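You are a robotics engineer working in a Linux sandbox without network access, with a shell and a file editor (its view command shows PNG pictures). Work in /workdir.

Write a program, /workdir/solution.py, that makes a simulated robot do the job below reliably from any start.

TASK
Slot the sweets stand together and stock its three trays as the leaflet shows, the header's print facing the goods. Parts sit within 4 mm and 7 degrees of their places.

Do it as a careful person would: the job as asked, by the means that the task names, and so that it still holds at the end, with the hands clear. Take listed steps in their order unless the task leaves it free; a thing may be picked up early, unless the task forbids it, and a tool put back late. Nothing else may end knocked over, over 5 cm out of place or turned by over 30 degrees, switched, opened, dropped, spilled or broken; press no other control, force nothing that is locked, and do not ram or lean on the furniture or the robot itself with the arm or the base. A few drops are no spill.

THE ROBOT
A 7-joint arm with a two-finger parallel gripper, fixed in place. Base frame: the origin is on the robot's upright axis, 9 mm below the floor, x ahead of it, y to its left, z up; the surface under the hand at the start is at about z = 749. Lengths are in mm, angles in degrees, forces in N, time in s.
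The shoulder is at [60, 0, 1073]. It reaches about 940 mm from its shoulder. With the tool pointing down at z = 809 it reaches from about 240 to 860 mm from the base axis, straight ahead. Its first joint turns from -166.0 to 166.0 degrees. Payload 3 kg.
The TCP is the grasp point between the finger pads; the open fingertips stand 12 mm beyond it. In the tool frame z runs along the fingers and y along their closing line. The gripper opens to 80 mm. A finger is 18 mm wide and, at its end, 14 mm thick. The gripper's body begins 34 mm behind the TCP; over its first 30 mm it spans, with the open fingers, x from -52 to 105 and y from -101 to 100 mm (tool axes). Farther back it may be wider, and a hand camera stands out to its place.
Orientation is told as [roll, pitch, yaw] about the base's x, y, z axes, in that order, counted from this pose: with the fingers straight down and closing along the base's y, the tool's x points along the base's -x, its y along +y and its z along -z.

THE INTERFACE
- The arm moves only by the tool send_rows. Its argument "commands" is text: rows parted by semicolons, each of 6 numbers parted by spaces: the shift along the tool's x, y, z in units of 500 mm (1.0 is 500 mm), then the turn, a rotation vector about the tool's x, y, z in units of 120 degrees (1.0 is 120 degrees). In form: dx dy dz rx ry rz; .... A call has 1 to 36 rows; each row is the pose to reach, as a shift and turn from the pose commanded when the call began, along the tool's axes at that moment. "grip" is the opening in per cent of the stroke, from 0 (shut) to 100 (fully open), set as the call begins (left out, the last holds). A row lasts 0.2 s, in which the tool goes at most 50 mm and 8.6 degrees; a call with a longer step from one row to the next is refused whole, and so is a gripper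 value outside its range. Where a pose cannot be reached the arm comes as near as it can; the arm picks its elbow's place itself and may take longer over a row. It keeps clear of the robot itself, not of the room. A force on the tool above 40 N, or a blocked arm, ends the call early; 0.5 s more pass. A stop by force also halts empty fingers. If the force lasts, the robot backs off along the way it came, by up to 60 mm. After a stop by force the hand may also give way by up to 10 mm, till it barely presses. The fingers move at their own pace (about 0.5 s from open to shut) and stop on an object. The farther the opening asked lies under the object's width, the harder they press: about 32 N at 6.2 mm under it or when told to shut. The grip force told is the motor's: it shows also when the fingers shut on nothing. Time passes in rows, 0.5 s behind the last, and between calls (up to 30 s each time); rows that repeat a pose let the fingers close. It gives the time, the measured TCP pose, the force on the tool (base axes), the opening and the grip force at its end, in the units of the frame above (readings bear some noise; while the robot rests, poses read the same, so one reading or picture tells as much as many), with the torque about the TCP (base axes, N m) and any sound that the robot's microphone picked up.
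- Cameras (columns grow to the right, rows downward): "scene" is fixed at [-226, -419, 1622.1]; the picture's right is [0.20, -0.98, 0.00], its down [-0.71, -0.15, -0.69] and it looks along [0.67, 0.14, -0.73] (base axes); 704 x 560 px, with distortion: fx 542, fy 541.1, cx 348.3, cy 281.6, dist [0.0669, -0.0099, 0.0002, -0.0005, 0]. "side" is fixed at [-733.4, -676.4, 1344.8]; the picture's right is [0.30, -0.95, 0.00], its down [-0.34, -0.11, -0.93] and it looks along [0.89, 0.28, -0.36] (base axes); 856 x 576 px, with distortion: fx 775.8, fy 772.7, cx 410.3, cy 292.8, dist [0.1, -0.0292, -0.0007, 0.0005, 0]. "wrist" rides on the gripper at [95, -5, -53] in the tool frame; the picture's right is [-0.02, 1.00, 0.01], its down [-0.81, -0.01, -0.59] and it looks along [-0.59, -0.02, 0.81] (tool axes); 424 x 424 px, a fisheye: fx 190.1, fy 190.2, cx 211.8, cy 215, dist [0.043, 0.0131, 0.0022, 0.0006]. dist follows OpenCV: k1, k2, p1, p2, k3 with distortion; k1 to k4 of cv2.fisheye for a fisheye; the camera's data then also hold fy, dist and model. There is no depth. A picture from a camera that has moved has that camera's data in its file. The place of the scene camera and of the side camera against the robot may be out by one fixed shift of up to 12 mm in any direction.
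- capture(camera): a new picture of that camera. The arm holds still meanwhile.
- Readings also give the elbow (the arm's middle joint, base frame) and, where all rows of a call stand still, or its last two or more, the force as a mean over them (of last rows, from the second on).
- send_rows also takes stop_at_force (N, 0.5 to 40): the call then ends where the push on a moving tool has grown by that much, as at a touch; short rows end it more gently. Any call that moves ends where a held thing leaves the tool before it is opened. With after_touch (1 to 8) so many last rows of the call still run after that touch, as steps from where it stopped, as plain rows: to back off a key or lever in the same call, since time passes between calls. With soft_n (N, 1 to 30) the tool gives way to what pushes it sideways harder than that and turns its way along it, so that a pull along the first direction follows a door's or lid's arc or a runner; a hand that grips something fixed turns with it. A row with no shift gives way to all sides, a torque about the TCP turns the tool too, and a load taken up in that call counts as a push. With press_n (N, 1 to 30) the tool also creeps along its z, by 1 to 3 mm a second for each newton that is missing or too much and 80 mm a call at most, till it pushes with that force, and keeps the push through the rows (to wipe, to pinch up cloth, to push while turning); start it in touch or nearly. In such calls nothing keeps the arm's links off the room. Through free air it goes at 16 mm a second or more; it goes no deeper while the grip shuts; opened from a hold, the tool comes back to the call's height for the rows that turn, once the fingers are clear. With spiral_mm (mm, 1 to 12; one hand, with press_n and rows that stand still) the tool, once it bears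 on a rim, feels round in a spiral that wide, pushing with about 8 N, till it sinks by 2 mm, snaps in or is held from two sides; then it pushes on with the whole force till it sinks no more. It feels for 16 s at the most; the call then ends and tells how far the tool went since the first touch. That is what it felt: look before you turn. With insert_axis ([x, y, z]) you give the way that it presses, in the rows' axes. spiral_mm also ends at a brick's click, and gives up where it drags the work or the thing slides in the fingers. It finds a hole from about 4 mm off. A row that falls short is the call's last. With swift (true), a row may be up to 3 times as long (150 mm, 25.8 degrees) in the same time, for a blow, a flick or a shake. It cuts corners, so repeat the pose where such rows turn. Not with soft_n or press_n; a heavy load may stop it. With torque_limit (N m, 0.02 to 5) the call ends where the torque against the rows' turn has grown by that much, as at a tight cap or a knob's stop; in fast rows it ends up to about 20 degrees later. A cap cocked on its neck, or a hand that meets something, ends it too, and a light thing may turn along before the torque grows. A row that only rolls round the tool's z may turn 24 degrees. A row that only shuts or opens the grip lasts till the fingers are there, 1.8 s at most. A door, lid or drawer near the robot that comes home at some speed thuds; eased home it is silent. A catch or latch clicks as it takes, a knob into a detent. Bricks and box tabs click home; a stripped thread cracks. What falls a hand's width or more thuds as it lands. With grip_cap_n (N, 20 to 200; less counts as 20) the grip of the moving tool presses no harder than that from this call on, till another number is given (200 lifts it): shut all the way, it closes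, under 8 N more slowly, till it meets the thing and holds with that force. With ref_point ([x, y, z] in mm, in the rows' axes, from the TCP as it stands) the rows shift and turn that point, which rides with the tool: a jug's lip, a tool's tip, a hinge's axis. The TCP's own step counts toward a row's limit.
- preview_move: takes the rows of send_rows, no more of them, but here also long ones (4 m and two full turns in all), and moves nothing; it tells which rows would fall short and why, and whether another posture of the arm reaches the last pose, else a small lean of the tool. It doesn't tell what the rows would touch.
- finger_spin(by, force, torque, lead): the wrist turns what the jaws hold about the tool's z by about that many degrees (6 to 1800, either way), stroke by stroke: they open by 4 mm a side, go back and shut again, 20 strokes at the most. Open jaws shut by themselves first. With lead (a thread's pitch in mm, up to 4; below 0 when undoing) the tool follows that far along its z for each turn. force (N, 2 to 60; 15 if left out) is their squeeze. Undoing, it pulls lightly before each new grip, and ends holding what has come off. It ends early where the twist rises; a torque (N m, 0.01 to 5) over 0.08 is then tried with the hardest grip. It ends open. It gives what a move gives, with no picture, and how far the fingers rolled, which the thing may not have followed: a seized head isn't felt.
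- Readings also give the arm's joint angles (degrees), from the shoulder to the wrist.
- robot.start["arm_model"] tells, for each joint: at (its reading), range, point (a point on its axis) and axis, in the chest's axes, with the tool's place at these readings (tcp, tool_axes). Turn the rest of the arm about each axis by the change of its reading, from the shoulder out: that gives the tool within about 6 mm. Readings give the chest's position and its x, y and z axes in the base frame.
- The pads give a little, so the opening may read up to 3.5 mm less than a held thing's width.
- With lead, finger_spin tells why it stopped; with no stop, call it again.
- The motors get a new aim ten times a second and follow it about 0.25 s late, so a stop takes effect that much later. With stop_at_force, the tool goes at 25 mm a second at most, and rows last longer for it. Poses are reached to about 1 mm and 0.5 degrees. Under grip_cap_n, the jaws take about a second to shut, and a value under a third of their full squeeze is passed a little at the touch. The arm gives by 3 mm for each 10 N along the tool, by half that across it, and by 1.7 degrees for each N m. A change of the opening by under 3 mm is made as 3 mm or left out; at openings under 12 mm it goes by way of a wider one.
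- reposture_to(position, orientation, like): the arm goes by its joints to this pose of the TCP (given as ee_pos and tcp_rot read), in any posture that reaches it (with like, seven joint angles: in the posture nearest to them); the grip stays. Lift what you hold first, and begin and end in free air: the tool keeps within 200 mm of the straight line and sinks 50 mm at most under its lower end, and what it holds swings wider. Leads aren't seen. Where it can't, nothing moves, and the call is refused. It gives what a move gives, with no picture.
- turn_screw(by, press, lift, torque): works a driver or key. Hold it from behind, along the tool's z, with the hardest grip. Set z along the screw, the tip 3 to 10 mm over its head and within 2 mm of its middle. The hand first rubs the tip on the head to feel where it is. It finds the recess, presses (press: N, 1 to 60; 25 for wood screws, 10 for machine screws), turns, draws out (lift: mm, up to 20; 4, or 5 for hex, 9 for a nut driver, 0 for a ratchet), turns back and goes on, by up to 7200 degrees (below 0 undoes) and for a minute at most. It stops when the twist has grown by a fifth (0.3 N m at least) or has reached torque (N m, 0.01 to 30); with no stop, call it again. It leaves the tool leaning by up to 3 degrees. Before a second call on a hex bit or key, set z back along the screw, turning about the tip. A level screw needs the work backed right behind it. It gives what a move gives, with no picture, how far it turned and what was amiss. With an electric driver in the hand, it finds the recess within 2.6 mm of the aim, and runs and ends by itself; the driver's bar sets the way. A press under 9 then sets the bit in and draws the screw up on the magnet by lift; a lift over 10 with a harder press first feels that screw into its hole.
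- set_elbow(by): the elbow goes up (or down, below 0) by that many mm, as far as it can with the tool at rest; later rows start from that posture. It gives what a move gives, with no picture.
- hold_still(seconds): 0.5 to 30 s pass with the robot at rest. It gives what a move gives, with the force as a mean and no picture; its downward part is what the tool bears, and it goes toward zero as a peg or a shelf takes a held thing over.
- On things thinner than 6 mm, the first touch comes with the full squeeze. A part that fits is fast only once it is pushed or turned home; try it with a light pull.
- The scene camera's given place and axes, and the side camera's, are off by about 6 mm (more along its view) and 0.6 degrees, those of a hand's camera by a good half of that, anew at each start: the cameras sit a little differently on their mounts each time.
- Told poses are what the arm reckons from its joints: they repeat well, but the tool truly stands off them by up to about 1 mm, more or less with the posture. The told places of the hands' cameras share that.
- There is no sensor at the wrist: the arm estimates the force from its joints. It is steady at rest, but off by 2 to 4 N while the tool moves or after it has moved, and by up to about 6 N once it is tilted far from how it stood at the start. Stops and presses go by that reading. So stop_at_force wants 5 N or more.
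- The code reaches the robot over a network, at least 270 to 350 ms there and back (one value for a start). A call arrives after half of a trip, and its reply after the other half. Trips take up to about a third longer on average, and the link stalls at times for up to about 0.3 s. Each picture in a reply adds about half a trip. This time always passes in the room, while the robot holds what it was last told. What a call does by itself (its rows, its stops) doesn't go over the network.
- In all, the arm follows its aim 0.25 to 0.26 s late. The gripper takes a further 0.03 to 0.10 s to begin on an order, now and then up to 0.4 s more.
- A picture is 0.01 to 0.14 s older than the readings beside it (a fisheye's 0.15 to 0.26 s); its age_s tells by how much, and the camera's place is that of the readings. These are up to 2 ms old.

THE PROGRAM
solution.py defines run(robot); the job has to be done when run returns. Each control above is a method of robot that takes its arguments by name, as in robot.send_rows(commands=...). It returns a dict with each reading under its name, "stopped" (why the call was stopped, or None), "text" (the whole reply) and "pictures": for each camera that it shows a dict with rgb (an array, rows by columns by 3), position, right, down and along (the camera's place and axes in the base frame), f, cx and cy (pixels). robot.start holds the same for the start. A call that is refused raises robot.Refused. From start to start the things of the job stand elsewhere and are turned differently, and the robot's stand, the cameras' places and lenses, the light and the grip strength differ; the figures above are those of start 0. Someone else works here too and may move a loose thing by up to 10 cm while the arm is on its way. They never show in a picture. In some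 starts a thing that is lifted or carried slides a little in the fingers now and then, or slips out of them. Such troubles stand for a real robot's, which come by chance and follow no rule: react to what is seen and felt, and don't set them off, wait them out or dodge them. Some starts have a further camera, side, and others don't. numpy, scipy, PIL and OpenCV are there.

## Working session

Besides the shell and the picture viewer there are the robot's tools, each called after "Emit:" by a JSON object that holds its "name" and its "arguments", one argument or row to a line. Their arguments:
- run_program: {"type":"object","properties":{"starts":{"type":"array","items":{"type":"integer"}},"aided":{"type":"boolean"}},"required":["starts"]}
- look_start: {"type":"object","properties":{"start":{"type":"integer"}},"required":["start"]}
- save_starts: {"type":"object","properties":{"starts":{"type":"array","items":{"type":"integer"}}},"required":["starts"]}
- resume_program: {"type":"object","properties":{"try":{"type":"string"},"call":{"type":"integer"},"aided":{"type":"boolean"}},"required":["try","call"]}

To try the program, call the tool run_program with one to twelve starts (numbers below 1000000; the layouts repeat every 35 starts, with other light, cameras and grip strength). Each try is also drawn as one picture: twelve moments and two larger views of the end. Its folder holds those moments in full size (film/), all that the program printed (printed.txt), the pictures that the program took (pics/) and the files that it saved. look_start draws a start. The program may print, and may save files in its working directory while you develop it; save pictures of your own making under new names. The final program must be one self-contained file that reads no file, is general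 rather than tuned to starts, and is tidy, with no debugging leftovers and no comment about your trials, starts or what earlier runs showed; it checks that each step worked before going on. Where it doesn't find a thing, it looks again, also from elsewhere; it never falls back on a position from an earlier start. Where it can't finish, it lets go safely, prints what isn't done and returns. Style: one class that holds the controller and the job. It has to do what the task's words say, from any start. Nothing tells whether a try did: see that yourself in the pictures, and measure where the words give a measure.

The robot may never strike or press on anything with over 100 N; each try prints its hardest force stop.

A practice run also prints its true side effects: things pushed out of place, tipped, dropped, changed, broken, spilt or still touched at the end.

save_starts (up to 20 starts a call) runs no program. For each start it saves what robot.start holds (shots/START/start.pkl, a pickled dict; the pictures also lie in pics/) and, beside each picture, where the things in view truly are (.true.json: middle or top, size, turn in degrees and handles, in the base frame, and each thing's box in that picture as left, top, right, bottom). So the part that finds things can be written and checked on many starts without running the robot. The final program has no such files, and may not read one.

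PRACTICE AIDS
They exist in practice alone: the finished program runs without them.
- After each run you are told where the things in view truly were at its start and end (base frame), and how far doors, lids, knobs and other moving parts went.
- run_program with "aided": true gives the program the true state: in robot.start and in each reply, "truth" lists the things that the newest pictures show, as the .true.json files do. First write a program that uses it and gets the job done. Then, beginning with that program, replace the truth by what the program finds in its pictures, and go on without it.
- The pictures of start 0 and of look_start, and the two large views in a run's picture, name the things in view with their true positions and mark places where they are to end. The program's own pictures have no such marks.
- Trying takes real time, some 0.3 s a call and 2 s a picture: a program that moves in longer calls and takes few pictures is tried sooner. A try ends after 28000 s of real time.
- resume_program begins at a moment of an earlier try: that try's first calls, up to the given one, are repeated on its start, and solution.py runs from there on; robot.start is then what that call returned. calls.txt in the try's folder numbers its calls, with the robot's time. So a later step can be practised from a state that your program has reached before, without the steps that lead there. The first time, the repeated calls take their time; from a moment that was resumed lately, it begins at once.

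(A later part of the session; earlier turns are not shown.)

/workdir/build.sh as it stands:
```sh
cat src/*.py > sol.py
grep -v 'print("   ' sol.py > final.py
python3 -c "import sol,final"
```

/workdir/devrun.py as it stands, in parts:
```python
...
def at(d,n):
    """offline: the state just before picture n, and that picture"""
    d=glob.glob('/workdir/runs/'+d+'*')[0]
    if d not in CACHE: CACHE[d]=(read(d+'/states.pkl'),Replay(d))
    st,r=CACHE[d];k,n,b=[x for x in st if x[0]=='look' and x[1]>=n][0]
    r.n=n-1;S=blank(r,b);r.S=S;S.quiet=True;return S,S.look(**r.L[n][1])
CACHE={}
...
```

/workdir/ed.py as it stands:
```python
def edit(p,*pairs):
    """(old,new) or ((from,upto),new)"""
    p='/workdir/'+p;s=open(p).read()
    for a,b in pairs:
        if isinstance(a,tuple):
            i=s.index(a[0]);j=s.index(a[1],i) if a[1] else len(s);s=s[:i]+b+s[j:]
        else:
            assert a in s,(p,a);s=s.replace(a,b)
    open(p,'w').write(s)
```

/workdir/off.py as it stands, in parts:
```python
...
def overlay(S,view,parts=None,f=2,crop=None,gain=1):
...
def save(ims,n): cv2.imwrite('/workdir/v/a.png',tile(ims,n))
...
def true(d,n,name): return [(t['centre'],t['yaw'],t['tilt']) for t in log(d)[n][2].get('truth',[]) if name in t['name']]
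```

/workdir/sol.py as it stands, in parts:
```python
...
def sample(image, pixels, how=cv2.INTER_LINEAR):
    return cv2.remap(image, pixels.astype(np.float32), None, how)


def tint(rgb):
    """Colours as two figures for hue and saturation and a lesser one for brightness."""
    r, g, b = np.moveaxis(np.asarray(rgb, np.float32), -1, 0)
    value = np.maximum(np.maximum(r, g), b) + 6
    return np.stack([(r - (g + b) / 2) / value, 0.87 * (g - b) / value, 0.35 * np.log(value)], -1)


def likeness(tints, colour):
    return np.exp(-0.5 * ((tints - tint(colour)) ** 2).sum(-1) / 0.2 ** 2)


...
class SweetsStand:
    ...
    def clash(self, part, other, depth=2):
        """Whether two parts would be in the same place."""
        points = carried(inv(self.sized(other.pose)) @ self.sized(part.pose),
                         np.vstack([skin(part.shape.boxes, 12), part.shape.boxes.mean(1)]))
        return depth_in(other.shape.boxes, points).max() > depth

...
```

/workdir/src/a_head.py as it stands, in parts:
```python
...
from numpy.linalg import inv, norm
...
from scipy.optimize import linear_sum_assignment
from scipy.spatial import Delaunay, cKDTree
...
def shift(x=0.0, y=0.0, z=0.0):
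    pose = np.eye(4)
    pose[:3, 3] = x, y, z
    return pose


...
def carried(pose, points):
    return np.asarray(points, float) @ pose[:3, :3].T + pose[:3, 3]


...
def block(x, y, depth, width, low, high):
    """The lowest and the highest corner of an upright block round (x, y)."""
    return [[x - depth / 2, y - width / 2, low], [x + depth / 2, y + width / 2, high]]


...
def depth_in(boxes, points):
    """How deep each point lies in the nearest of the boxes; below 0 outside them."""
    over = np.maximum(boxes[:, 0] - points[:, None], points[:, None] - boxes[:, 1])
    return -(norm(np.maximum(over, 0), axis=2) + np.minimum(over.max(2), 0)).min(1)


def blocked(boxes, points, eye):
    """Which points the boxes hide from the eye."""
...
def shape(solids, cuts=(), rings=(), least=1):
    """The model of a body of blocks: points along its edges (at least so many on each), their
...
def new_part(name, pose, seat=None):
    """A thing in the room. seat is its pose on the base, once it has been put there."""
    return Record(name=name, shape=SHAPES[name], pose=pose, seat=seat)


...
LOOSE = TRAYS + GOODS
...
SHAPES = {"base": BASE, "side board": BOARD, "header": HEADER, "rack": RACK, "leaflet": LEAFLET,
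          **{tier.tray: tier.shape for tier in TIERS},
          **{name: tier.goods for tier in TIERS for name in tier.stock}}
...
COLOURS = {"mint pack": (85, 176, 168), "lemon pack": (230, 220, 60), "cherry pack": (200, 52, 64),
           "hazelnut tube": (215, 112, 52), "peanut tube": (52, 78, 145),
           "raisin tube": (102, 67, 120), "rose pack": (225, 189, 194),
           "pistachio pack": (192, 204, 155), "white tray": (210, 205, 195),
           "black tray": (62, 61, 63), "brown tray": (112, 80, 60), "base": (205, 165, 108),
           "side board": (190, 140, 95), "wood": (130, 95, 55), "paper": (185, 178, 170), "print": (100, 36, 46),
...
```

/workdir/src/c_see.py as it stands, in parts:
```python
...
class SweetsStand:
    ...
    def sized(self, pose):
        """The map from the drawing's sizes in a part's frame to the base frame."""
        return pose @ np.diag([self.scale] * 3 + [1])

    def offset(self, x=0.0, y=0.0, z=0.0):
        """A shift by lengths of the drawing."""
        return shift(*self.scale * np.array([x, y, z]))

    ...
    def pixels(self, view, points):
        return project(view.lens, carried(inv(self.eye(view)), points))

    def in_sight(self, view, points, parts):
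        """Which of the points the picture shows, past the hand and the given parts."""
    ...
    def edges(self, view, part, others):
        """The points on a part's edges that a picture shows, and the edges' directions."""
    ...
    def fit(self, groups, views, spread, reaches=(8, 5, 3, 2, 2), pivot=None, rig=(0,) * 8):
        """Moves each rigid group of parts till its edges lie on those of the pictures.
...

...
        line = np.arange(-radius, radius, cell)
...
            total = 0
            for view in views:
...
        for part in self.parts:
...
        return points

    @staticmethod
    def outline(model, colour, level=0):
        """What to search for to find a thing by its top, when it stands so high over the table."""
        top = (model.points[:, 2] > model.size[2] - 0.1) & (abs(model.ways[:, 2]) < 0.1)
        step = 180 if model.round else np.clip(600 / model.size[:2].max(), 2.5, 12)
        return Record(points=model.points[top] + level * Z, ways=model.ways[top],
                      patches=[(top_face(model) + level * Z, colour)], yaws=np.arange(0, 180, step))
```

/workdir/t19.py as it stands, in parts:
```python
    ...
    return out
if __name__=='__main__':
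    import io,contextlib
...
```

Emit:
{"name": "run_program", "arguments": {
  "starts": [18,19,25,26],
  "aided": true
}}

```text
start 18: the program ran to its end; ended at 721 s after 317 calls; force stops 0; side effects: st hazel4 was dropped, not set down; picture: runs/036_start18/film.png
truly, at the start (base frame, mm): side board middle [608.0, 388.0, 824.0], turned 6.0 degrees; side board middle [641.0, 391.0, 824.0], turned 6.0 degrees; white stand tray middle [245.0, 383.0, 746.0], turned -81.0 degrees; mint gum pack middle [687.0, -67.0, 764.0], turned -1.0 degrees; mint gum pack middle [385.0, -106.0, 764.0], turned 86.0 degrees; lemon drop pack middle [488.0, -208.0, 764.0], turned 46.0 degrees; cherry drop pack middle [505.0, -273.0, 764.0], turned 159.0 degrees; cherry drop pack middle [317.0, 67.0, 764.0], turned -24.0 degrees; black stand tray middle [444.0, 472.0, 746.0], turned 104.0 degrees; hazelnut tube middle [557.0, -457.0, 771.0], turned 23.0 degrees; peanut tube middle [542.0, -360.0, 771.0], turned -135.0 degrees; raisin tube middle [473.0, -430.0, 771.0], turned 166.0 degrees; peanut tube middle [472.0, -97.0, 771.0], turned -131.0 degrees; hazelnut tube middle [722.0, 199.0, 771.0], turned -4.0 degrees; brown stand tray middle [354.0, 378.0, 746.0], turned -78.0 degrees; rose delight pack middle [670.0, 28.0, 771.0], turned -148.0 degrees
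truly, at the end (base frame, mm): side board middle [457.0, 211.0, 823.0], turned 107.0 degrees; side board middle [523.0, -6.0, 823.0], turned 107.0 degrees; white stand tray middle [549.0, 120.0, 774.0], turned 107.0 degrees; mint gum pack middle [674.0, -56.0, 764.0], turned 11.0 degrees; mint gum pack middle [385.0, -106.0, 764.0], turned 86.0 degrees; lemon drop pack middle [488.0, -208.0, 764.0], turned 46.0 degrees; cherry drop pack middle [505.0, -273.0, 764.0], turned 159.0 degrees; cherry drop pack middle [317.0, 67.0, 764.0], turned -24.0 degrees; black stand tray middle [502.0, 106.0, 802.0], turned -73.0 degrees; hazelnut tube middle [557.0, -457.0, 771.0], turned 23.0 degrees; peanut tube middle [542.0, -360.0, 771.0], turned -135.0 degrees; raisin tube middle [473.0, -430.0, 771.0], turned 166.0 degrees; peanut tube middle [472.0, -97.0, 771.0], turned -131.0 degrees; hazelnut tube middle [752.0, 217.0, 752.0], turned -49.0 degrees; brown stand tray middle [456.0, 92.0, 829.0], turned 107.0 degrees; rose delight pack middle [639.0, 26.0, 771.0], turned -135.0 degrees

start 19: the program ran to its end; ended at 662 s after 299 calls; force stops 0; side effects: st rose0 was dropped, not set down; picture: runs/036_start19/film.png
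truly, at the start (base frame, mm): side board middle [181.0, 736.0, 826.0], turned 42.0 degrees; side board middle [206.0, 758.0, 826.0], turned 42.0 degrees; white stand tray middle [45.0, 481.0, 746.0], turned -39.0 degrees; mint gum pack middle [510.0, 257.0, 765.0], turned 104.0 degrees; mint gum pack middle [735.0, 85.0, 765.0], turned -78.0 degrees; lemon drop pack middle [789.0, 195.0, 765.0], turned 178.0 degrees; cherry drop pack middle [627.0, 298.0, 765.0], turned 102.0 degrees; cherry drop pack middle [534.0, 158.0, 765.0], turned 23.0 degrees; black stand tray middle [84.0, 709.0, 746.0], turned 149.0 degrees; hazelnut tube middle [663.0, 451.0, 772.0], turned 25.0 degrees; peanut tube middle [692.0, -58.0, 772.0], turned -29.0 degrees; raisin tube middle [249.0, 371.0, 772.0], turned 92.0 degrees; peanut tube middle [632.0, 40.0, 772.0], turned -61.0 degrees; hazelnut tube middle [632.0, 226.0, 772.0], turned 65.0 degrees; brown stand tray middle [53.0, 595.0, 746.0], turned 140.0 degrees; rose delight pack middle [720.0, 297.0, 772.0], turned -102.0 degrees
truly, at the end (base frame, mm): side board middle [499.0, 371.0, 825.0], turned -44.0 degrees; side board middle [334.0, 531.0, 825.0], turned -44.0 degrees; white stand tray middle [373.0, 407.0, 775.0], turned -44.0 degrees; mint gum pack middle [510.0, 257.0, 765.0], turned 104.0 degrees; mint gum pack middle [322.0, 327.0, 747.0], turned -75.0 degrees; lemon drop pack middle [789.0, 195.0, 765.0], turned 178.0 degrees; cherry drop pack middle [627.0, 298.0, 765.0], turned 102.0 degrees; cherry drop pack middle [534.0, 158.0, 765.0], turned 23.0 degrees; black stand tray middle [407.0, 442.0, 803.0], turned 136.0 degrees; hazelnut tube middle [663.0, 451.0, 772.0], turned 25.0 degrees; peanut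 tube middle [692.0, -58.0, 772.0], turned -29.0 degrees; raisin tube middle [249.0, 371.0, 772.0], turned 92.0 degrees; peanut tube middle [632.0, 40.0, 772.0], turned -61.0 degrees; hazelnut tube middle [370.0, 489.0, 849.0], turned 99.0 degrees; brown stand tray middle [441.0, 477.0, 831.0], turned 136.0 degrees; rose delight pack middle [667.0, 360.0, 772.0], turned -91.0 degrees

start 25: the program ran to its end; ended at 669 s after 313 calls; force stops 2, the hardest at 43 N; side effects: st mint1 was dropped, not set down; picture: runs/036_start25/film.png
truly, at the start (base frame, mm): side board middle [546.0, 451.0, 836.0], turned -16.0 degrees; side board middle [580.0, 441.0, 836.0], turned -16.0 degrees; white stand tray middle [294.0, 373.0, 752.0], turned 104.0 degrees; mint gum pack middle [308.0, -59.0, 771.0], turned -129.0 degrees; mint gum pack middle [358.0, -190.0, 771.0], turned -85.0 degrees; lemon drop pack middle [360.0, -409.0, 771.0], turned 160.0 degrees; cherry drop pack middle [491.0, -34.0, 771.0], turned -80.0 degrees; cherry drop pack middle [573.0, -207.0, 771.0], turned 14.0 degrees; black stand tray middle [459.0, 468.0, 752.0], turned 91.0 degrees; hazelnut tube middle [657.0, -305.0, 779.0], turned -121.0 degrees; peanut tube middle [544.0, -50.0, 779.0], turned 5.0 degrees; raisin tube middle [503.0, -217.0, 779.0], turned -42.0 degrees; peanut tube middle [687.0, 83.0, 779.0], turned -141.0 degrees; hazelnut tube middle [551.0, -291.0, 779.0], turned 26.0 degrees; brown stand tray middle [380.0, 446.0, 752.0], turned -83.0 degrees; rose delight pack middle [600.0, -103.0, 778.0], turned 161.0 degrees
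truly, at the end (base frame, mm): side board middle [476.0, 33.0, 835.0], turned -85.0 degrees; side board middle [453.0, 275.0, 835.0], turned -85.0 degrees; white stand tray middle [400.0, 148.0, 781.0], turned 95.0 degrees; mint gum pack middle [308.0, -59.0, 771.0], turned -129.0 degrees; mint gum pack middle [359.0, -123.0, 752.0], turned -82.0 degrees; lemon drop pack middle [360.0, -409.0, 771.0], turned 160.0 degrees; cherry drop pack middle [491.0, -34.0, 771.0], turned -80.0 degrees; cherry drop pack middle [573.0, -207.0, 771.0], turned 14.0 degrees; black stand tray middle [451.0, 153.0, 811.0], turned 95.0 degrees; hazelnut tube middle [753.0, 239.0, 758.0], turned -92.0 degrees; peanut tube middle [544.0, -50.0, 779.0], turned 5.0 degrees; raisin tube middle [503.0, -217.0, 779.0], turned -42.0 degrees; peanut tube middle [705.0, 77.0, 779.0], turned -152.0 degrees; hazelnut tube middle [551.0, -291.0, 779.0], turned 26.0 degrees; brown stand tray middle [502.0, 158.0, 841.0], turned -85.0 degrees; rose delight pack middle [764.0, 175.0, 757.0], turned -92.0 degrees

start 26: the program ran to its end; ended at 713 s after 318 calls; force stops 0; side effects: st rose0 was dropped, not set down; picture: runs/036_start26/film.png
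truly, at the start (base frame, mm): side board middle [421.0, 707.0, 833.0], turned 31.0 degrees; side board middle [450.0, 724.0, 833.0], turned 31.0 degrees; white stand tray middle [197.0, 672.0, 753.0], turned -49.0 degrees; mint gum pack middle [818.0, 309.0, 771.0], turned 38.0 degrees; mint gum pack middle [548.0, 43.0, 771.0], turned -101.0 degrees; lemon drop pack middle [590.0, -46.0, 771.0], turned -72.0 degrees; cherry drop pack middle [685.0, 480.0, 771.0], turned -8.0 degrees; cherry drop pack middle [598.0, 126.0, 771.0], turned 74.0 degrees; black stand tray middle [282.0, 735.0, 753.0], turned -65.0 degrees; hazelnut tube middle [721.0, 30.0, 779.0], turned 161.0 degrees; peanut tube middle [238.0, 401.0, 779.0], turned 117.0 degrees; raisin tube middle [514.0, 202.0, 779.0], turned -96.0 degrees; peanut tube middle [418.0, 209.0, 779.0], turned 118.0 degrees; hazelnut tube middle [567.0, 287.0, 779.0], turned -163.0 degrees; brown stand tray middle [132.0, 567.0, 753.0], turned -56.0 degrees; rose delight pack middle [700.0, 265.0, 778.0], turned -5.0 degrees
truly, at the end (base frame, mm): side board middle [535.0, 338.0, 832.0], turned -47.0 degrees; side board middle [376.0, 506.0, 832.0], turned -47.0 degrees; white stand tray middle [411.0, 379.0, 781.0], turned -46.0 degrees; mint gum pack middle [818.0, 309.0, 771.0], turned 38.0 degrees; mint gum pack middle [413.0, 384.0, 819.0], turned -55.0 degrees; lemon drop pack middle [590.0, -46.0, 771.0], turned -72.0 degrees; cherry drop pack middle [685.0, 480.0, 771.0], turned -8.0 degrees; cherry drop pack middle [598.0, 126.0, 771.0], turned 74.0 degrees; black stand tray middle [446.0, 413.0, 809.0], turned -46.0 degrees; hazelnut tube middle [538.0, 370.0, 883.0], turned -164.0 degrees; peanut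 tube middle [238.0, 401.0, 779.0], turned 117.0 degrees; raisin tube middle [514.0, 202.0, 779.0], turned -96.0 degrees; peanut tube middle [418.0, 209.0, 779.0], turned 118.0 degrees; hazelnut tube middle [567.0, 287.0, 779.0], turned -163.0 degrees; brown stand tray middle [481.0, 447.0, 838.0], turned -46.0 degrees; rose delight pack middle [634.0, 352.0, 778.0], turned -17.0 degrees
```

```bash
cd /workdir && grep -h -E "FAILED|Setback" -A8 runs/03[56]*/out.txt | tail -8; cat > t24.py <<'E'
from off import *
ims=[]
for d in sorted(glob.glob('runs/03[56]_*/drops.pkl')):
    for name,place,V in pickle.load(open(d,'rb')):
        S,v=at(d[5:-10],V[2]);c=S.pixels(v,place[None])[0].astype(int).clip(110,314);im=overlay(S,v,parts=[],f=1,crop=(*c-110,*c+110))
        cv2.putText(im,d[14:-10]+' '+name,(0,212),0,.5,(0,255,255),1);ims.append(im)
    CACHE.clear()
save(ims,7)
E
python3 t24.py
```

```text
    self.pick(plan)
    ~~~~~~~~~^^^^^^
  File "/workdir/devrun.py", line 73, in pick
--
    raise Setback(f"things have moved round the {part.name}")
sol.Setback: things have moved round the brown tray

== END @109 t=251 cpu=45
```

View /workdir/v/a.png

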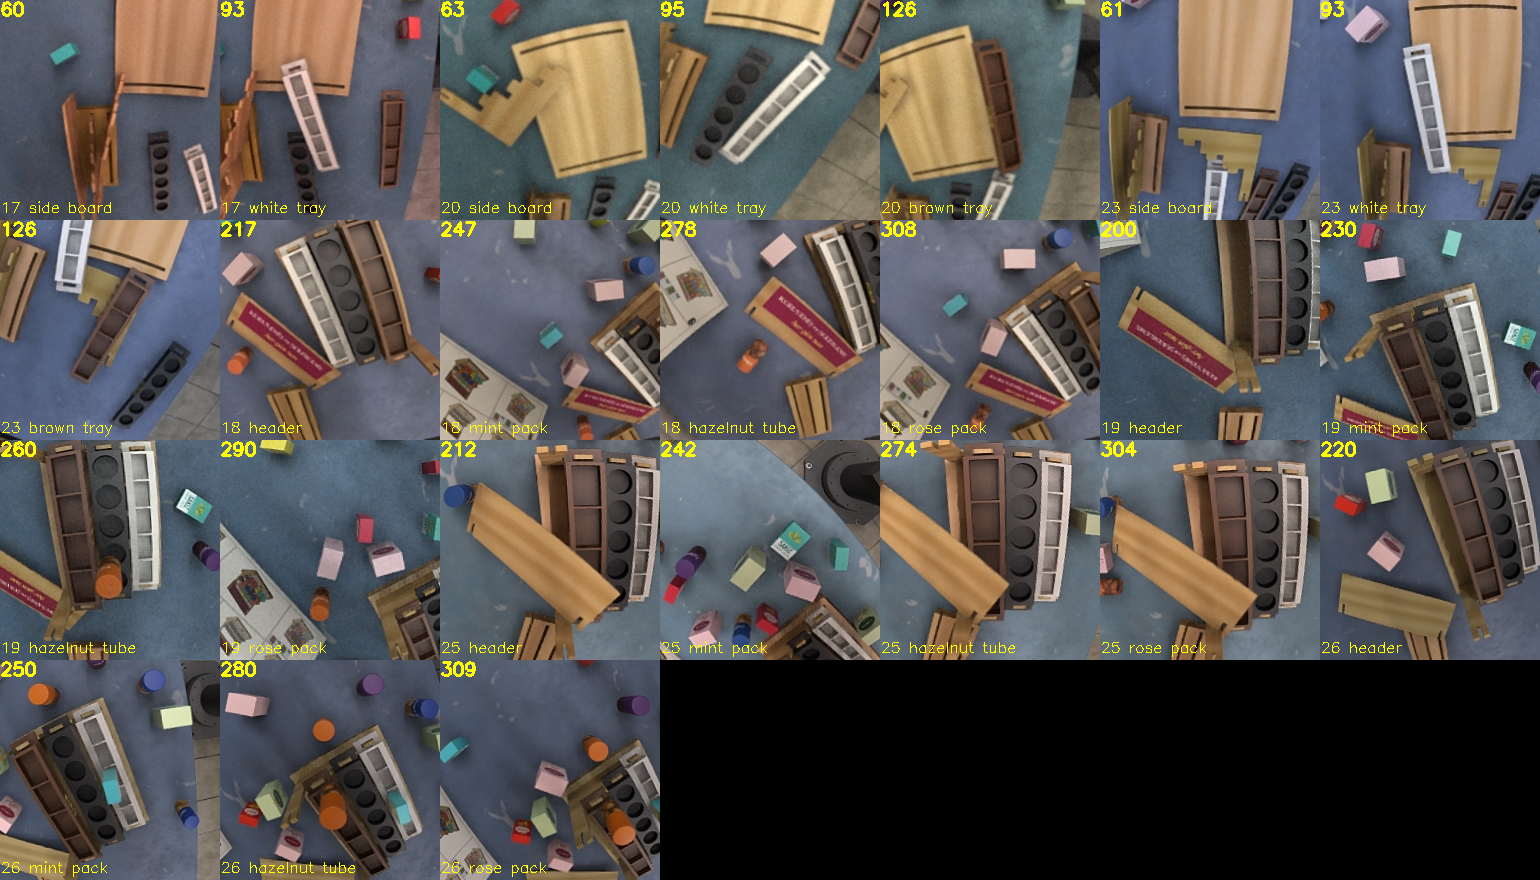

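```bash
cd /workdir
python3 - <<'E'
from ed import edit
edit('src/c_see.py',('''    @staticmethod
    def outline''','''    def unknown_edges(self, views, place, radius=260, cell=2.5):
        """Points round a place at which most of the pictures show the same edge, though no known thing is there."""
        line = np.arange(-radius, radius, cell)
        grid = np.stack(np.meshgrid(place[0] + line, place[1] + line, [self.table]), -1)[:, :, 0].astype(np.float32)
        heights = np.arange(-6, 250, 2)
        votes = np.zeros((len(heights), len(line), len(line)), np.float32)
        for k, height in enumerate(heights):
            total = 0
            for view in views:
                rgb = sample(view.rgb, self.pixels(view, grid + height * Z))
                slope = np.dstack([cv2.Sobel(rgb, -1, 1, 0), cv2.Sobel(rgb, -1, 0, 1)])
                strength = (slope ** 2).sum(2)
                total = total + slope / np.sqrt(cv2.dilate(strength, None) + 12 * (rgb.mean(2) + 15))[..., None]
            votes[k] = norm(total, axis=2)
        levels, rows, columns = np.nonzero((votes > 0.55 * len(views)) & (votes == maximum_filter1d(votes, 7, axis=0)))
        points = (grid[rows, columns] + heights[levels, None] * Z)[heights[levels] > 1]
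        for part in self.parts:
            points = points[depth_in(part.shape.boxes, carried(inv(self.sized(part.pose)), points)) < -3]
        return points

    @staticmethod
    def outline'''))
edit('src/a_head.py',("from scipy.optimize","from scipy.ndimage import maximum_filter1d\nfrom scipy.optimize"))
E
sh build.sh; cat > t25a.py <<'E'
from off import *
from multiprocessing import Pool
def one(d):
    out=[]
    for name,place,V in pickle.load(open(d,'rb')):
        W=[at(d[5:-10],n) for n in V];S=W[-1][0];t=time.time()
        out.append((d[5:-10],name,place,V,S.unknown_edges([w[1] for w in W],place)));print(name,len(out[-1][-1]),round(time.time()-t),end='; ',flush=True)
    CACHE.clear();return out
if __name__=='__main__':
    with Pool(2) as p: R=sum(p.map(one,sorted(glob.glob('runs/03[56]_*/drops.pkl')),1),[])
    pickle.dump(R,open('clouds.pkl','wb'));ims=[]
    for d,name,place,V,P in R:
        im=np.zeros((220,220,3),np.uint8);c,r=((P-place)[:,:2]/2.5*[1,-1]+110).astype(int).T
        im[r,c]=cv2.applyColorMap((np.sqrt((P[:,2]-place[2])/250)*215+40).astype(np.uint8)[None],cv2.COLORMAP_JET)[0]
        cv2.putText(im,d[9:]+' '+name,(0,212),0,.5,(0,255,255),1);ims.append(im)
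    save(ims,7)
E
python3 t25a.py
```

```text
side board 12583 3; side board 18729 3; white tray 17752 3; white tray 12748 3; brown tray 18176 3; side board 21144 3; header 17165 3; white tray 22787 3; mint pack 24151 3; brown tray 18821 3; hazelnut tube 19551 3; header 14784 3; rose pack 22012 3; mint pack 16788 3; header 11196 3; hazelnut tube 15441 3; mint pack 10911 3; rose pack 19188 3; hazelnut tube 11416 3; header 14085 3; rose pack 14313 3; mint pack 10827 3; hazelnut tube 12126 3; rose pack 16164 3; 
```

View /workdir/v/a.png

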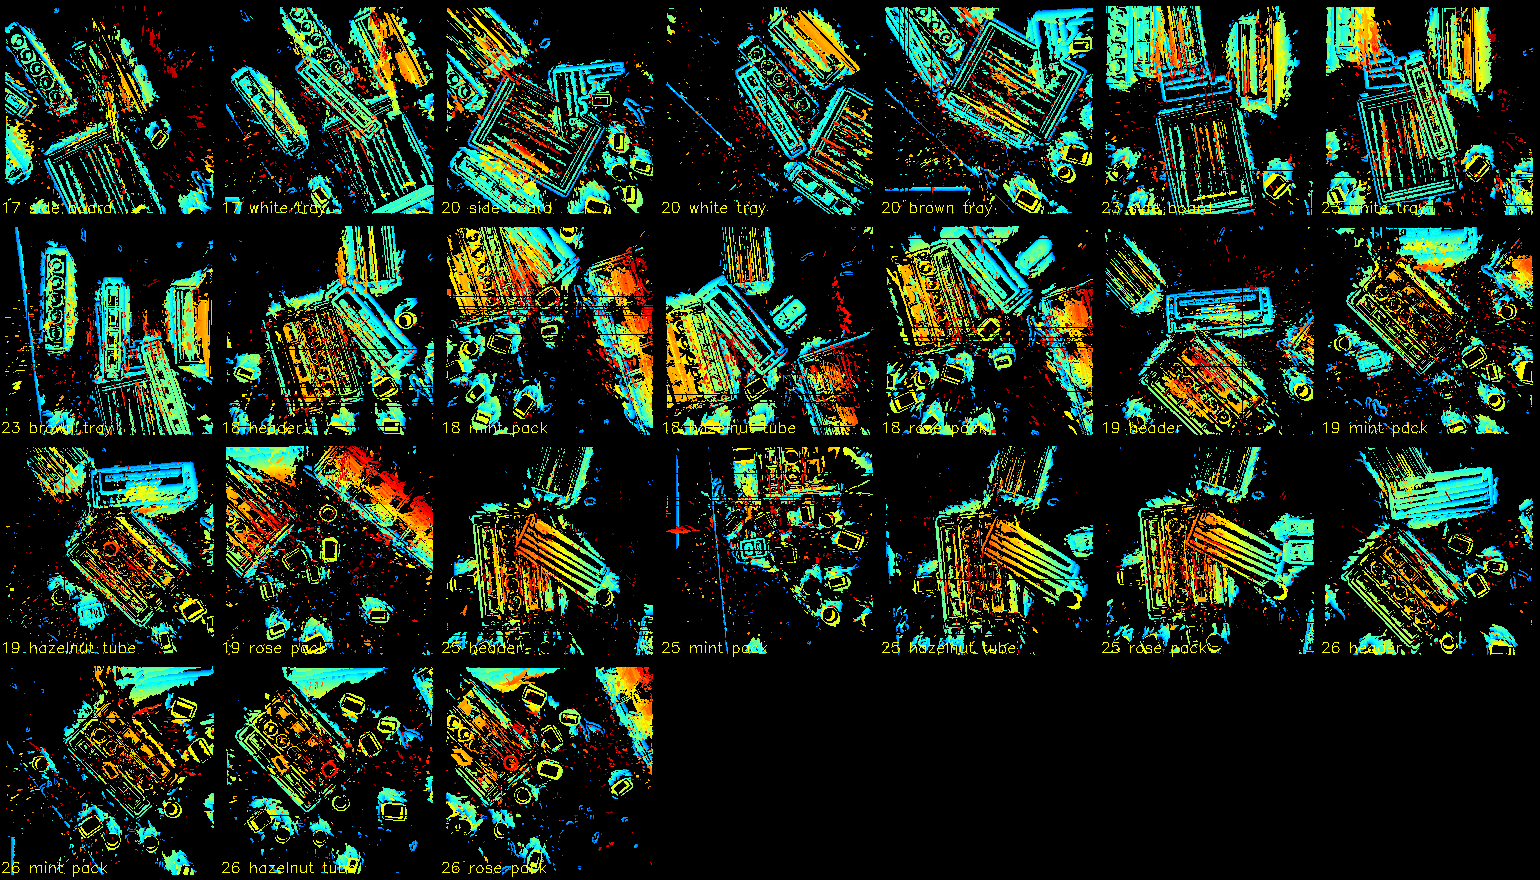

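```bash
cd /workdir && python3 - <<'E'
from ed import edit
edit('src/c_see.py',(('    def unknown_edges','    @staticmethod'),'''    def unknown_edges(self, views, place, radius=260, cell=1.7):
        """Points round a place at which most of the pictures show the same edge, though no known
        thing is there. A pixel counts only for the best point along its ray."""
        line = np.arange(-radius, radius, cell)
        grid = np.stack(np.meshgrid(place[0] + line, place[1] + line, [self.table]), -1)[:, :, 0]
        found = []
        for height in range(0, 250, 2):
            total = 0
            for view in views:
                rgb = sample(view.rgb, self.pixels(view, grid + height * Z))
                slope = np.dstack([cv2.Sobel(rgb, -1, 1, 0), cv2.Sobel(rgb, -1, 0, 1)])
                total += slope / np.sqrt(cv2.dilate((slope ** 2).sum(2), None) + 25 * (rgb.mean(2) + 15))[..., None]
            votes = norm(total, axis=2) / len(views)
            found.append(np.dstack([grid + height * Z, votes])[votes > 0.55])
        points, votes = np.vstack(found)[:, :3], np.vstack(found)[:, 3]
        wins = 0
        for view in views:
            columns, rows = self.pixels(view, points).round().astype(int).clip(0, len(view.rgb) - 1).T
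            best = np.zeros(view.clear.shape)
            np.maximum.at(best, (rows, columns), votes)
            wins += (votes > cv2.dilate(best, None)[rows, columns] - 0.03) & self.in_sight(view, points, [])
        points = points[(wins > len(views) / 2) & (points[:, 2] > self.table + 3)]
        for part in self.parts:
            points = points[depth_in(part.shape.boxes, carried(inv(self.sized(part.pose)), points)) < -5]
        return points

'''))
edit('src/a_head.py',("from scipy.ndimage import maximum_filter1d\n",""))
E
sh build.sh; python3 t25a.py
```

```text
side board 1993 10; side board 2410 10; white tray 2617 8; white tray 2008 8; brown tray 4264 8; side board 2723 9; header 2771 8; white tray 3527 8; mint pack 2283 8; brown tray 3199 8; hazelnut tube 3217 8; header 2855 8; mint pack 2408 8; rose pack 3020 9; hazelnut tube 2681 8; header 3042 8; mint pack 1647 8; rose pack 2636 9; hazelnut tube 2829 8; header 3526 8; rose pack 3439 8; mint pack 1653 7; hazelnut tube 2490 7; rose pack 2082 7; 
```

View /workdir/v/a.png

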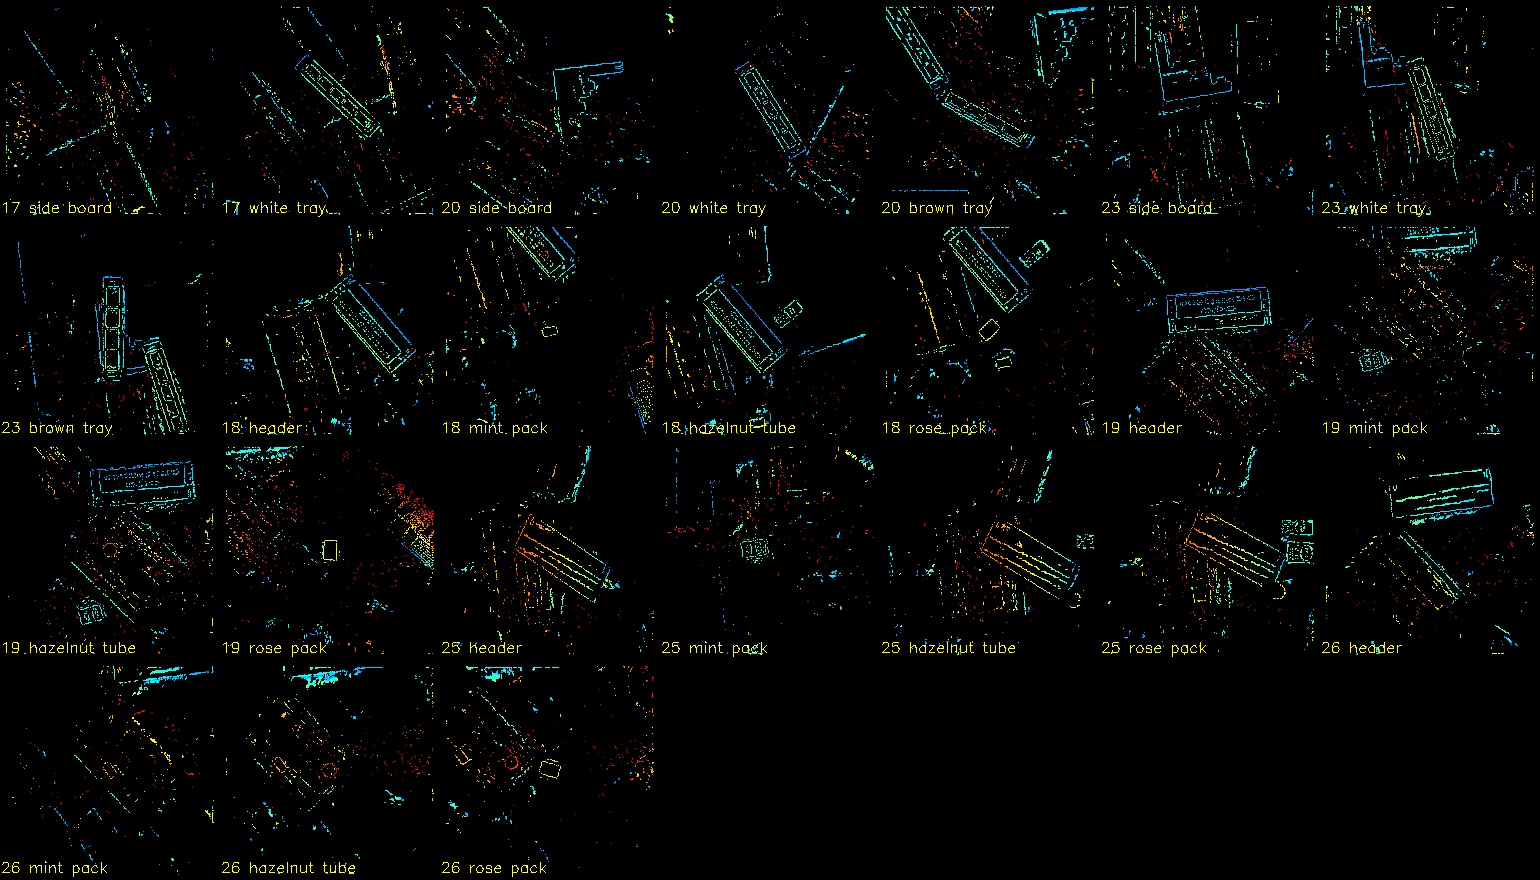

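```bash
cd /workdir && python3 - <<'E'
from ed import edit
edit('src/c_see.py',('''    @staticmethod
    def outline''','''    def lay_on(self, model, cloud):
        """Poses that lay the upper edges of a model on a cloud of points: for each side up, the
        best few of many random ones, each improved by random steps."""
        random, cell, middle = np.random.default_rng(0), 3, model.size * Z / 2
        corner = cloud.min(0) - 30
        cells = ((cloud - corner) / cell).astype(int)
        empty = np.ones(cells.max(0) + 10, bool)
        empty[tuple(cells.T)] = False
        distance = distance_transform_edt(empty, cell)
        body = shape([block(0, 0, *model.size[:2], 0, model.size[2])]) if model.round else model

        def turns(guesses):
            return Rotation.from_euler("xyz", guesses[:, 3:], degrees=True).as_matrix()

        def nearness(guesses, points, reach):
            places = points @ turns(guesses).transpose(0, 2, 1) + guesses[:, None, :3]
            gaps = distance[tuple(((places - corner) / cell).astype(int).clip(0, cells.max(0) + 9).T)]
            return (1 / (1 + (gaps / reach) ** 2)).mean(0)

        for side in map(turn, [0 * X, 90 * X, 180 * X, -90 * X, 90 * Y, -90 * Y]):
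            upper = body.points[depth_in(body.boxes, body.points + side[2, :3]) < -0.5]
            upper = upper[~blocked(body.boxes, upper, 1e4 * side[2, :3])]
            points = carried(side, random.choice(upper, 80) - middle) * self.scale
            guesses = random.normal(size=(20000, 6)) * [0, 0, 0, 15, 15, 360]
            guesses[:, :3] = random.choice(cloud, 20000) - np.einsum("nij,nj->ni", turns(guesses), random.choice(points, 20000))
            for count, reach in [(600, 10), (200, 5), (40, 3)]:
                guesses = guesses[np.argsort(-nearness(guesses, points, reach))[:count]]
                for _ in range(50):
                    moved = guesses + random.normal(size=guesses.shape) * random.uniform(0, reach, (count, 1))
                    better = nearness(moved, points, reach) > nearness(guesses, points, reach)
                    guesses[better] = moved[better]
            for _ in range(3):
                if len(guesses):
                    best = guesses[[nearness(guesses, points, 3).argmax()]]
                    guesses = guesses[norm((guesses - best)[:, :3], axis=1) > 15]
                    pose = shift(*best[0, :3])
                    pose[:3, :3] = turns(best)[0]
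                    yield pose @ side @ self.offset(*-middle)

    @staticmethod
    def outline'''))
edit('src/a_head.py',("from scipy.optimize","from scipy.ndimage import distance_transform_edt\nfrom scipy.optimize"))
E
sh build.sh; cat > t25.py <<'E'
from off import *
from multiprocessing import Pool
def one(a):
    d,name,place,V,P=a
    if not any(d in k for k in CACHE): CACHE.clear()
    W=[at(d,n) for n in V];S=W[-1][0];W=[w[1] for w in W];t=time.time();T=[]
    if name in LOOSE:
        w=np.mean([sample(cv2.dilate(likeness(tint(v.rgb),COLOURS[name]),None,iterations=2),S.pixels(v,P[None]))[0] for v in W],0);n0=len(P);P=P[w>.3]
    for pose in S.lay_on(SHAPES[name],P):
        p=new_part(name,pose);piv=shift(*carried(S.sized(pose),p.shape.size*Z/2))
        q,=S.fit([[p]],W,(8,)*6,(4,3,2,2),piv);n=sum(len(S.edges(v,p,S.parts+[p])[0]) for v in W)/len(p.shape.points)/6
        low=carried(S.sized(p.pose),p.shape.points)[:,2].min()-S.table
        T.append((q,n,low,any(S.clash(p,o,3) for o in S.parts),p))
    T.sort(key=lambda x:-x[0]);p=T[0][-1];c=carried(S.sized(p.pose),p.shape.size*Z/2)
    tr=[norm(np.array(x[0])-c) for x in true(d,V[2],name.split()[0])]
    print(d[9:],name,len(P),'err %.0f'%min(tr+[999]),'up %.2f'%p.pose[2,2],' | '.join('%.2f n%.1f z%.0f%s d%.0f'%(q,n,l,'X'*cl,norm(carried(S.sized(o.pose),o.shape.size*Z/2)-c)) for q,n,l,cl,o in T[:4]),'%.0fs'%(time.time()-t),flush=True)
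    S.parts.append(p);v=W[2];c=S.pixels(v,place[None])[0].astype(int).clip(110,314)
    return overlay(S,v,parts=[p],f=1,crop=(*c-110,*c+110))
if __name__=='__main__':
    R=pickle.load(open('clouds.pkl','rb'))
    if sys.argv[1:]: R=[R[int(k)] for k in sys.argv[1:]]
    with Pool(2) as p: save(p.map(one,R,4),7)
E
OMP_NUM_THREADS=1 python3 t25.py
```

```text
17 side board 1993 err 1 up 1.00 0.87 n0.7 z21 d0 | 0.64 n0.2 z-161 d252 | 0.60 n0.2 z-166 d265 | 0.49 n0.4 z-151 d256 7s
20 brown tray 3109 err 1 up 0.92 0.88 n0.6 z-1 d0 | 0.81 n0.4 z-27 d261 | 0.80 n0.4 z-28 d257 | 0.75 n0.2 z-231X d183 8s
17 white tray 1464 err 1 up 1.00 0.95 n0.7 z-0 d0 | 0.85 n0.1 z-205X d181 | 0.85 n0.1 z-207X d179 | 0.85 n0.1 z-207X d179 7s
23 side board 2723 err 1 up 0.07 0.97 n0.6 z1 d0 | 0.60 n0.6 z1X d0 | 0.58 n0.7 z5X d161 | 0.46 n0.6 z-4 d25 8s
20 side board 2410 err 1 up -0.07 0.87 n0.6 z-1 d0 | 0.52 n0.7 z-1 d1 | 0.45 n0.6 z-152 d150 | 0.44 n0.7 z-3 d26 8s
23 white tray 2435 err 1 up 1.00 0.95 n0.6 z16 d0 | 0.81 n0.3 z16 d8 | 0.77 n0.3 z16 d1 | 0.77 n0.3 z-7X d12 8s
23 brown tray 2035 err 2 up 1.00 0.96 n0.7 z-0 d0 | 0.86 n0.3 z-23 d14 | 0.78 n0.7 z-1 d16 | 0.75 n0.3 z-9X d19 7s
20 white tray 1396 err 1 up 1.00 0.89 n0.6 z-1 d0 | 0.74 n0.4 z-25 d13 | 0.73 n0.6 z-2 d17 | 0.71 n0.4 z-25 d20 8s
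18 header 2771 err 999 up 0.36 0.97 n0.6 z-1 d0 | 0.97 n0.6 z-1 d0 | 0.63 n0.7 z-1 d21 | 0.59 n0.6 z-0 d50 8s
19 header 2855 err 999 up -0.19 0.99 n0.6 z0 d0 | 0.99 n0.6 z0 d0 | 0.65 n0.6 z0 d21 | 0.65 n0.6 z0 d21 8s
18 mint pack 75 err 2 up -1.00 0.96 n0.7 z-1 d0 | 0.96 n0.7 z-1 d0 | 0.70 n0.7 z17 d13 | 0.69 n0.7 z17 d13 4s
19 mint pack 140 err 1 up -0.00 0.96 n0.8 z0 d0 | 0.96 n0.8 z0 d0 | 0.81 n0.7 z-37 d30 | 0.81 n0.7 z-38 d30 4s
18 hazelnut tube 1370 err 153 up -0.01 0.67 n1.4 z-12 d0 | 0.66 n1.4 z-12 d0 | 0.65 n1.5 z-14 d153 | 0.65 n1.5 z-13 d147 5s
19 hazelnut tube 475 err 1 up -1.00 0.97 n1.3 z76 d0 | 0.97 n1.3 z76 d0 | 0.75 n1.5 z-18 d258 | 0.74 n1.5 z-18 d258 5s
19 rose pack 1534 err 1 up -1.00 0.97 n0.7 z-1 d0 | 0.97 n0.7 z-1 d0 | 0.65 n0.7 z22 d16 | 0.65 n0.7 z21 d16 4s
18 rose pack 1516 err 1 up -1.00 0.96 n0.7 z-1 d0 | 0.96 n0.7 z-1 d0 | 0.71 n0.6 z-18X d198 | 0.63 n0.7 z-19X d180 5s
25 header 3042 err 999 up 0.31 0.94 n0.6 z0 d0 | 0.94 n0.6 z0 d0 | 0.70 n0.6 z5 d10 | 0.54 n0.6 z-28X d63 8s
26 header 3526 err 999 up -0.18 0.97 n0.6 z0 d0 | 0.84 n0.6 z0 d0 | 0.65 n0.6 z2 d16 | 0.64 n0.7 z-1 d15 8s
25 mint pack 153 err 1 up 0.01 0.97 n0.7 z-0 d0 | 0.97 n0.7 z-0 d0 | 0.63 n0.7 z-39 d25 | 0.62 n0.7 z-4 d22 4s
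26 mint pack 54 err 2 up -1.00 0.95 n0.7 z48 d0 | 0.95 n0.7 z48 d0 | 0.72 n0.7 z67 d13 | 0.65 n0.7 z66 d10 4s
26 hazelnut tube 73 err 2 up -1.00 0.90 n1.5 z105 d0 | 0.80 n1.5 z104 d1 | 0.41 n1.5 z145 d31 | 0.40 n1.5 z144 d28 4s
25 hazelnut tube 1483 err 260 up 0.30 0.33 n1.2 z80X d0 | 0.20 n1.5 z21 d109 | 0.20 n1.4 z26 d97 | 0.20 n1.5 z-13 d182 5s
26 rose pack 720 err 2 up -1.00 0.94 n0.7 z-1 d0 | 0.93 n0.7 z-1 d0 | 0.66 n0.6 z21 d15 | 0.65 n0.6 z21 d16 4s
25 rose pack 1101 err 1 up 0.00 0.97 n0.7 z-0 d0 | 0.97 n0.7 z-0 d0 | 0.71 n0.7 z-21 d11 | 0.70 n0.7 z-21 d12 5s
```

```bash
cd /workdir && ls && cat build.sh && wc -l src/*.py
```

```text
__pycache__
build.sh
cases.pkl
clouds.pkl
common.py
dev.py
devrun.py
ed.py
fin.py
final.py
fit2.pkl
fit2b.pkl
gates.py
m.py
meas.py
mode
off.py
pics
rep.sh
runs
shots
sim.py
sol.py
solution.py
src
start0
stub_drop.py
stub_drop2.py
stub_full.py
stub_lay.py
stub_part.py
stub_res.py
stub_slip.py
t1.py
t10.py
t11.py
t12.py
t13.py
t14.py
t15.py
t16.py
t17.py
t18.py
t19.py
t2.py
t20.py
t21.py
t22.py
t23.py
t24.py
t25.py
t25a.py
t3.py
t4.py
t5.py
t6.py
t7.py
t8.py
t9.py
v
cat src/*.py > sol.py
grep -v 'print("   ' sol.py > final.py
python3 -c "import sol,final"
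  270 src/a_head.py
  204 src/b_optics.py
  325 src/c_see.py
  202 src/d_move.py
  301 src/e_find.py
  545 src/f_handle.py
 1847 total
```

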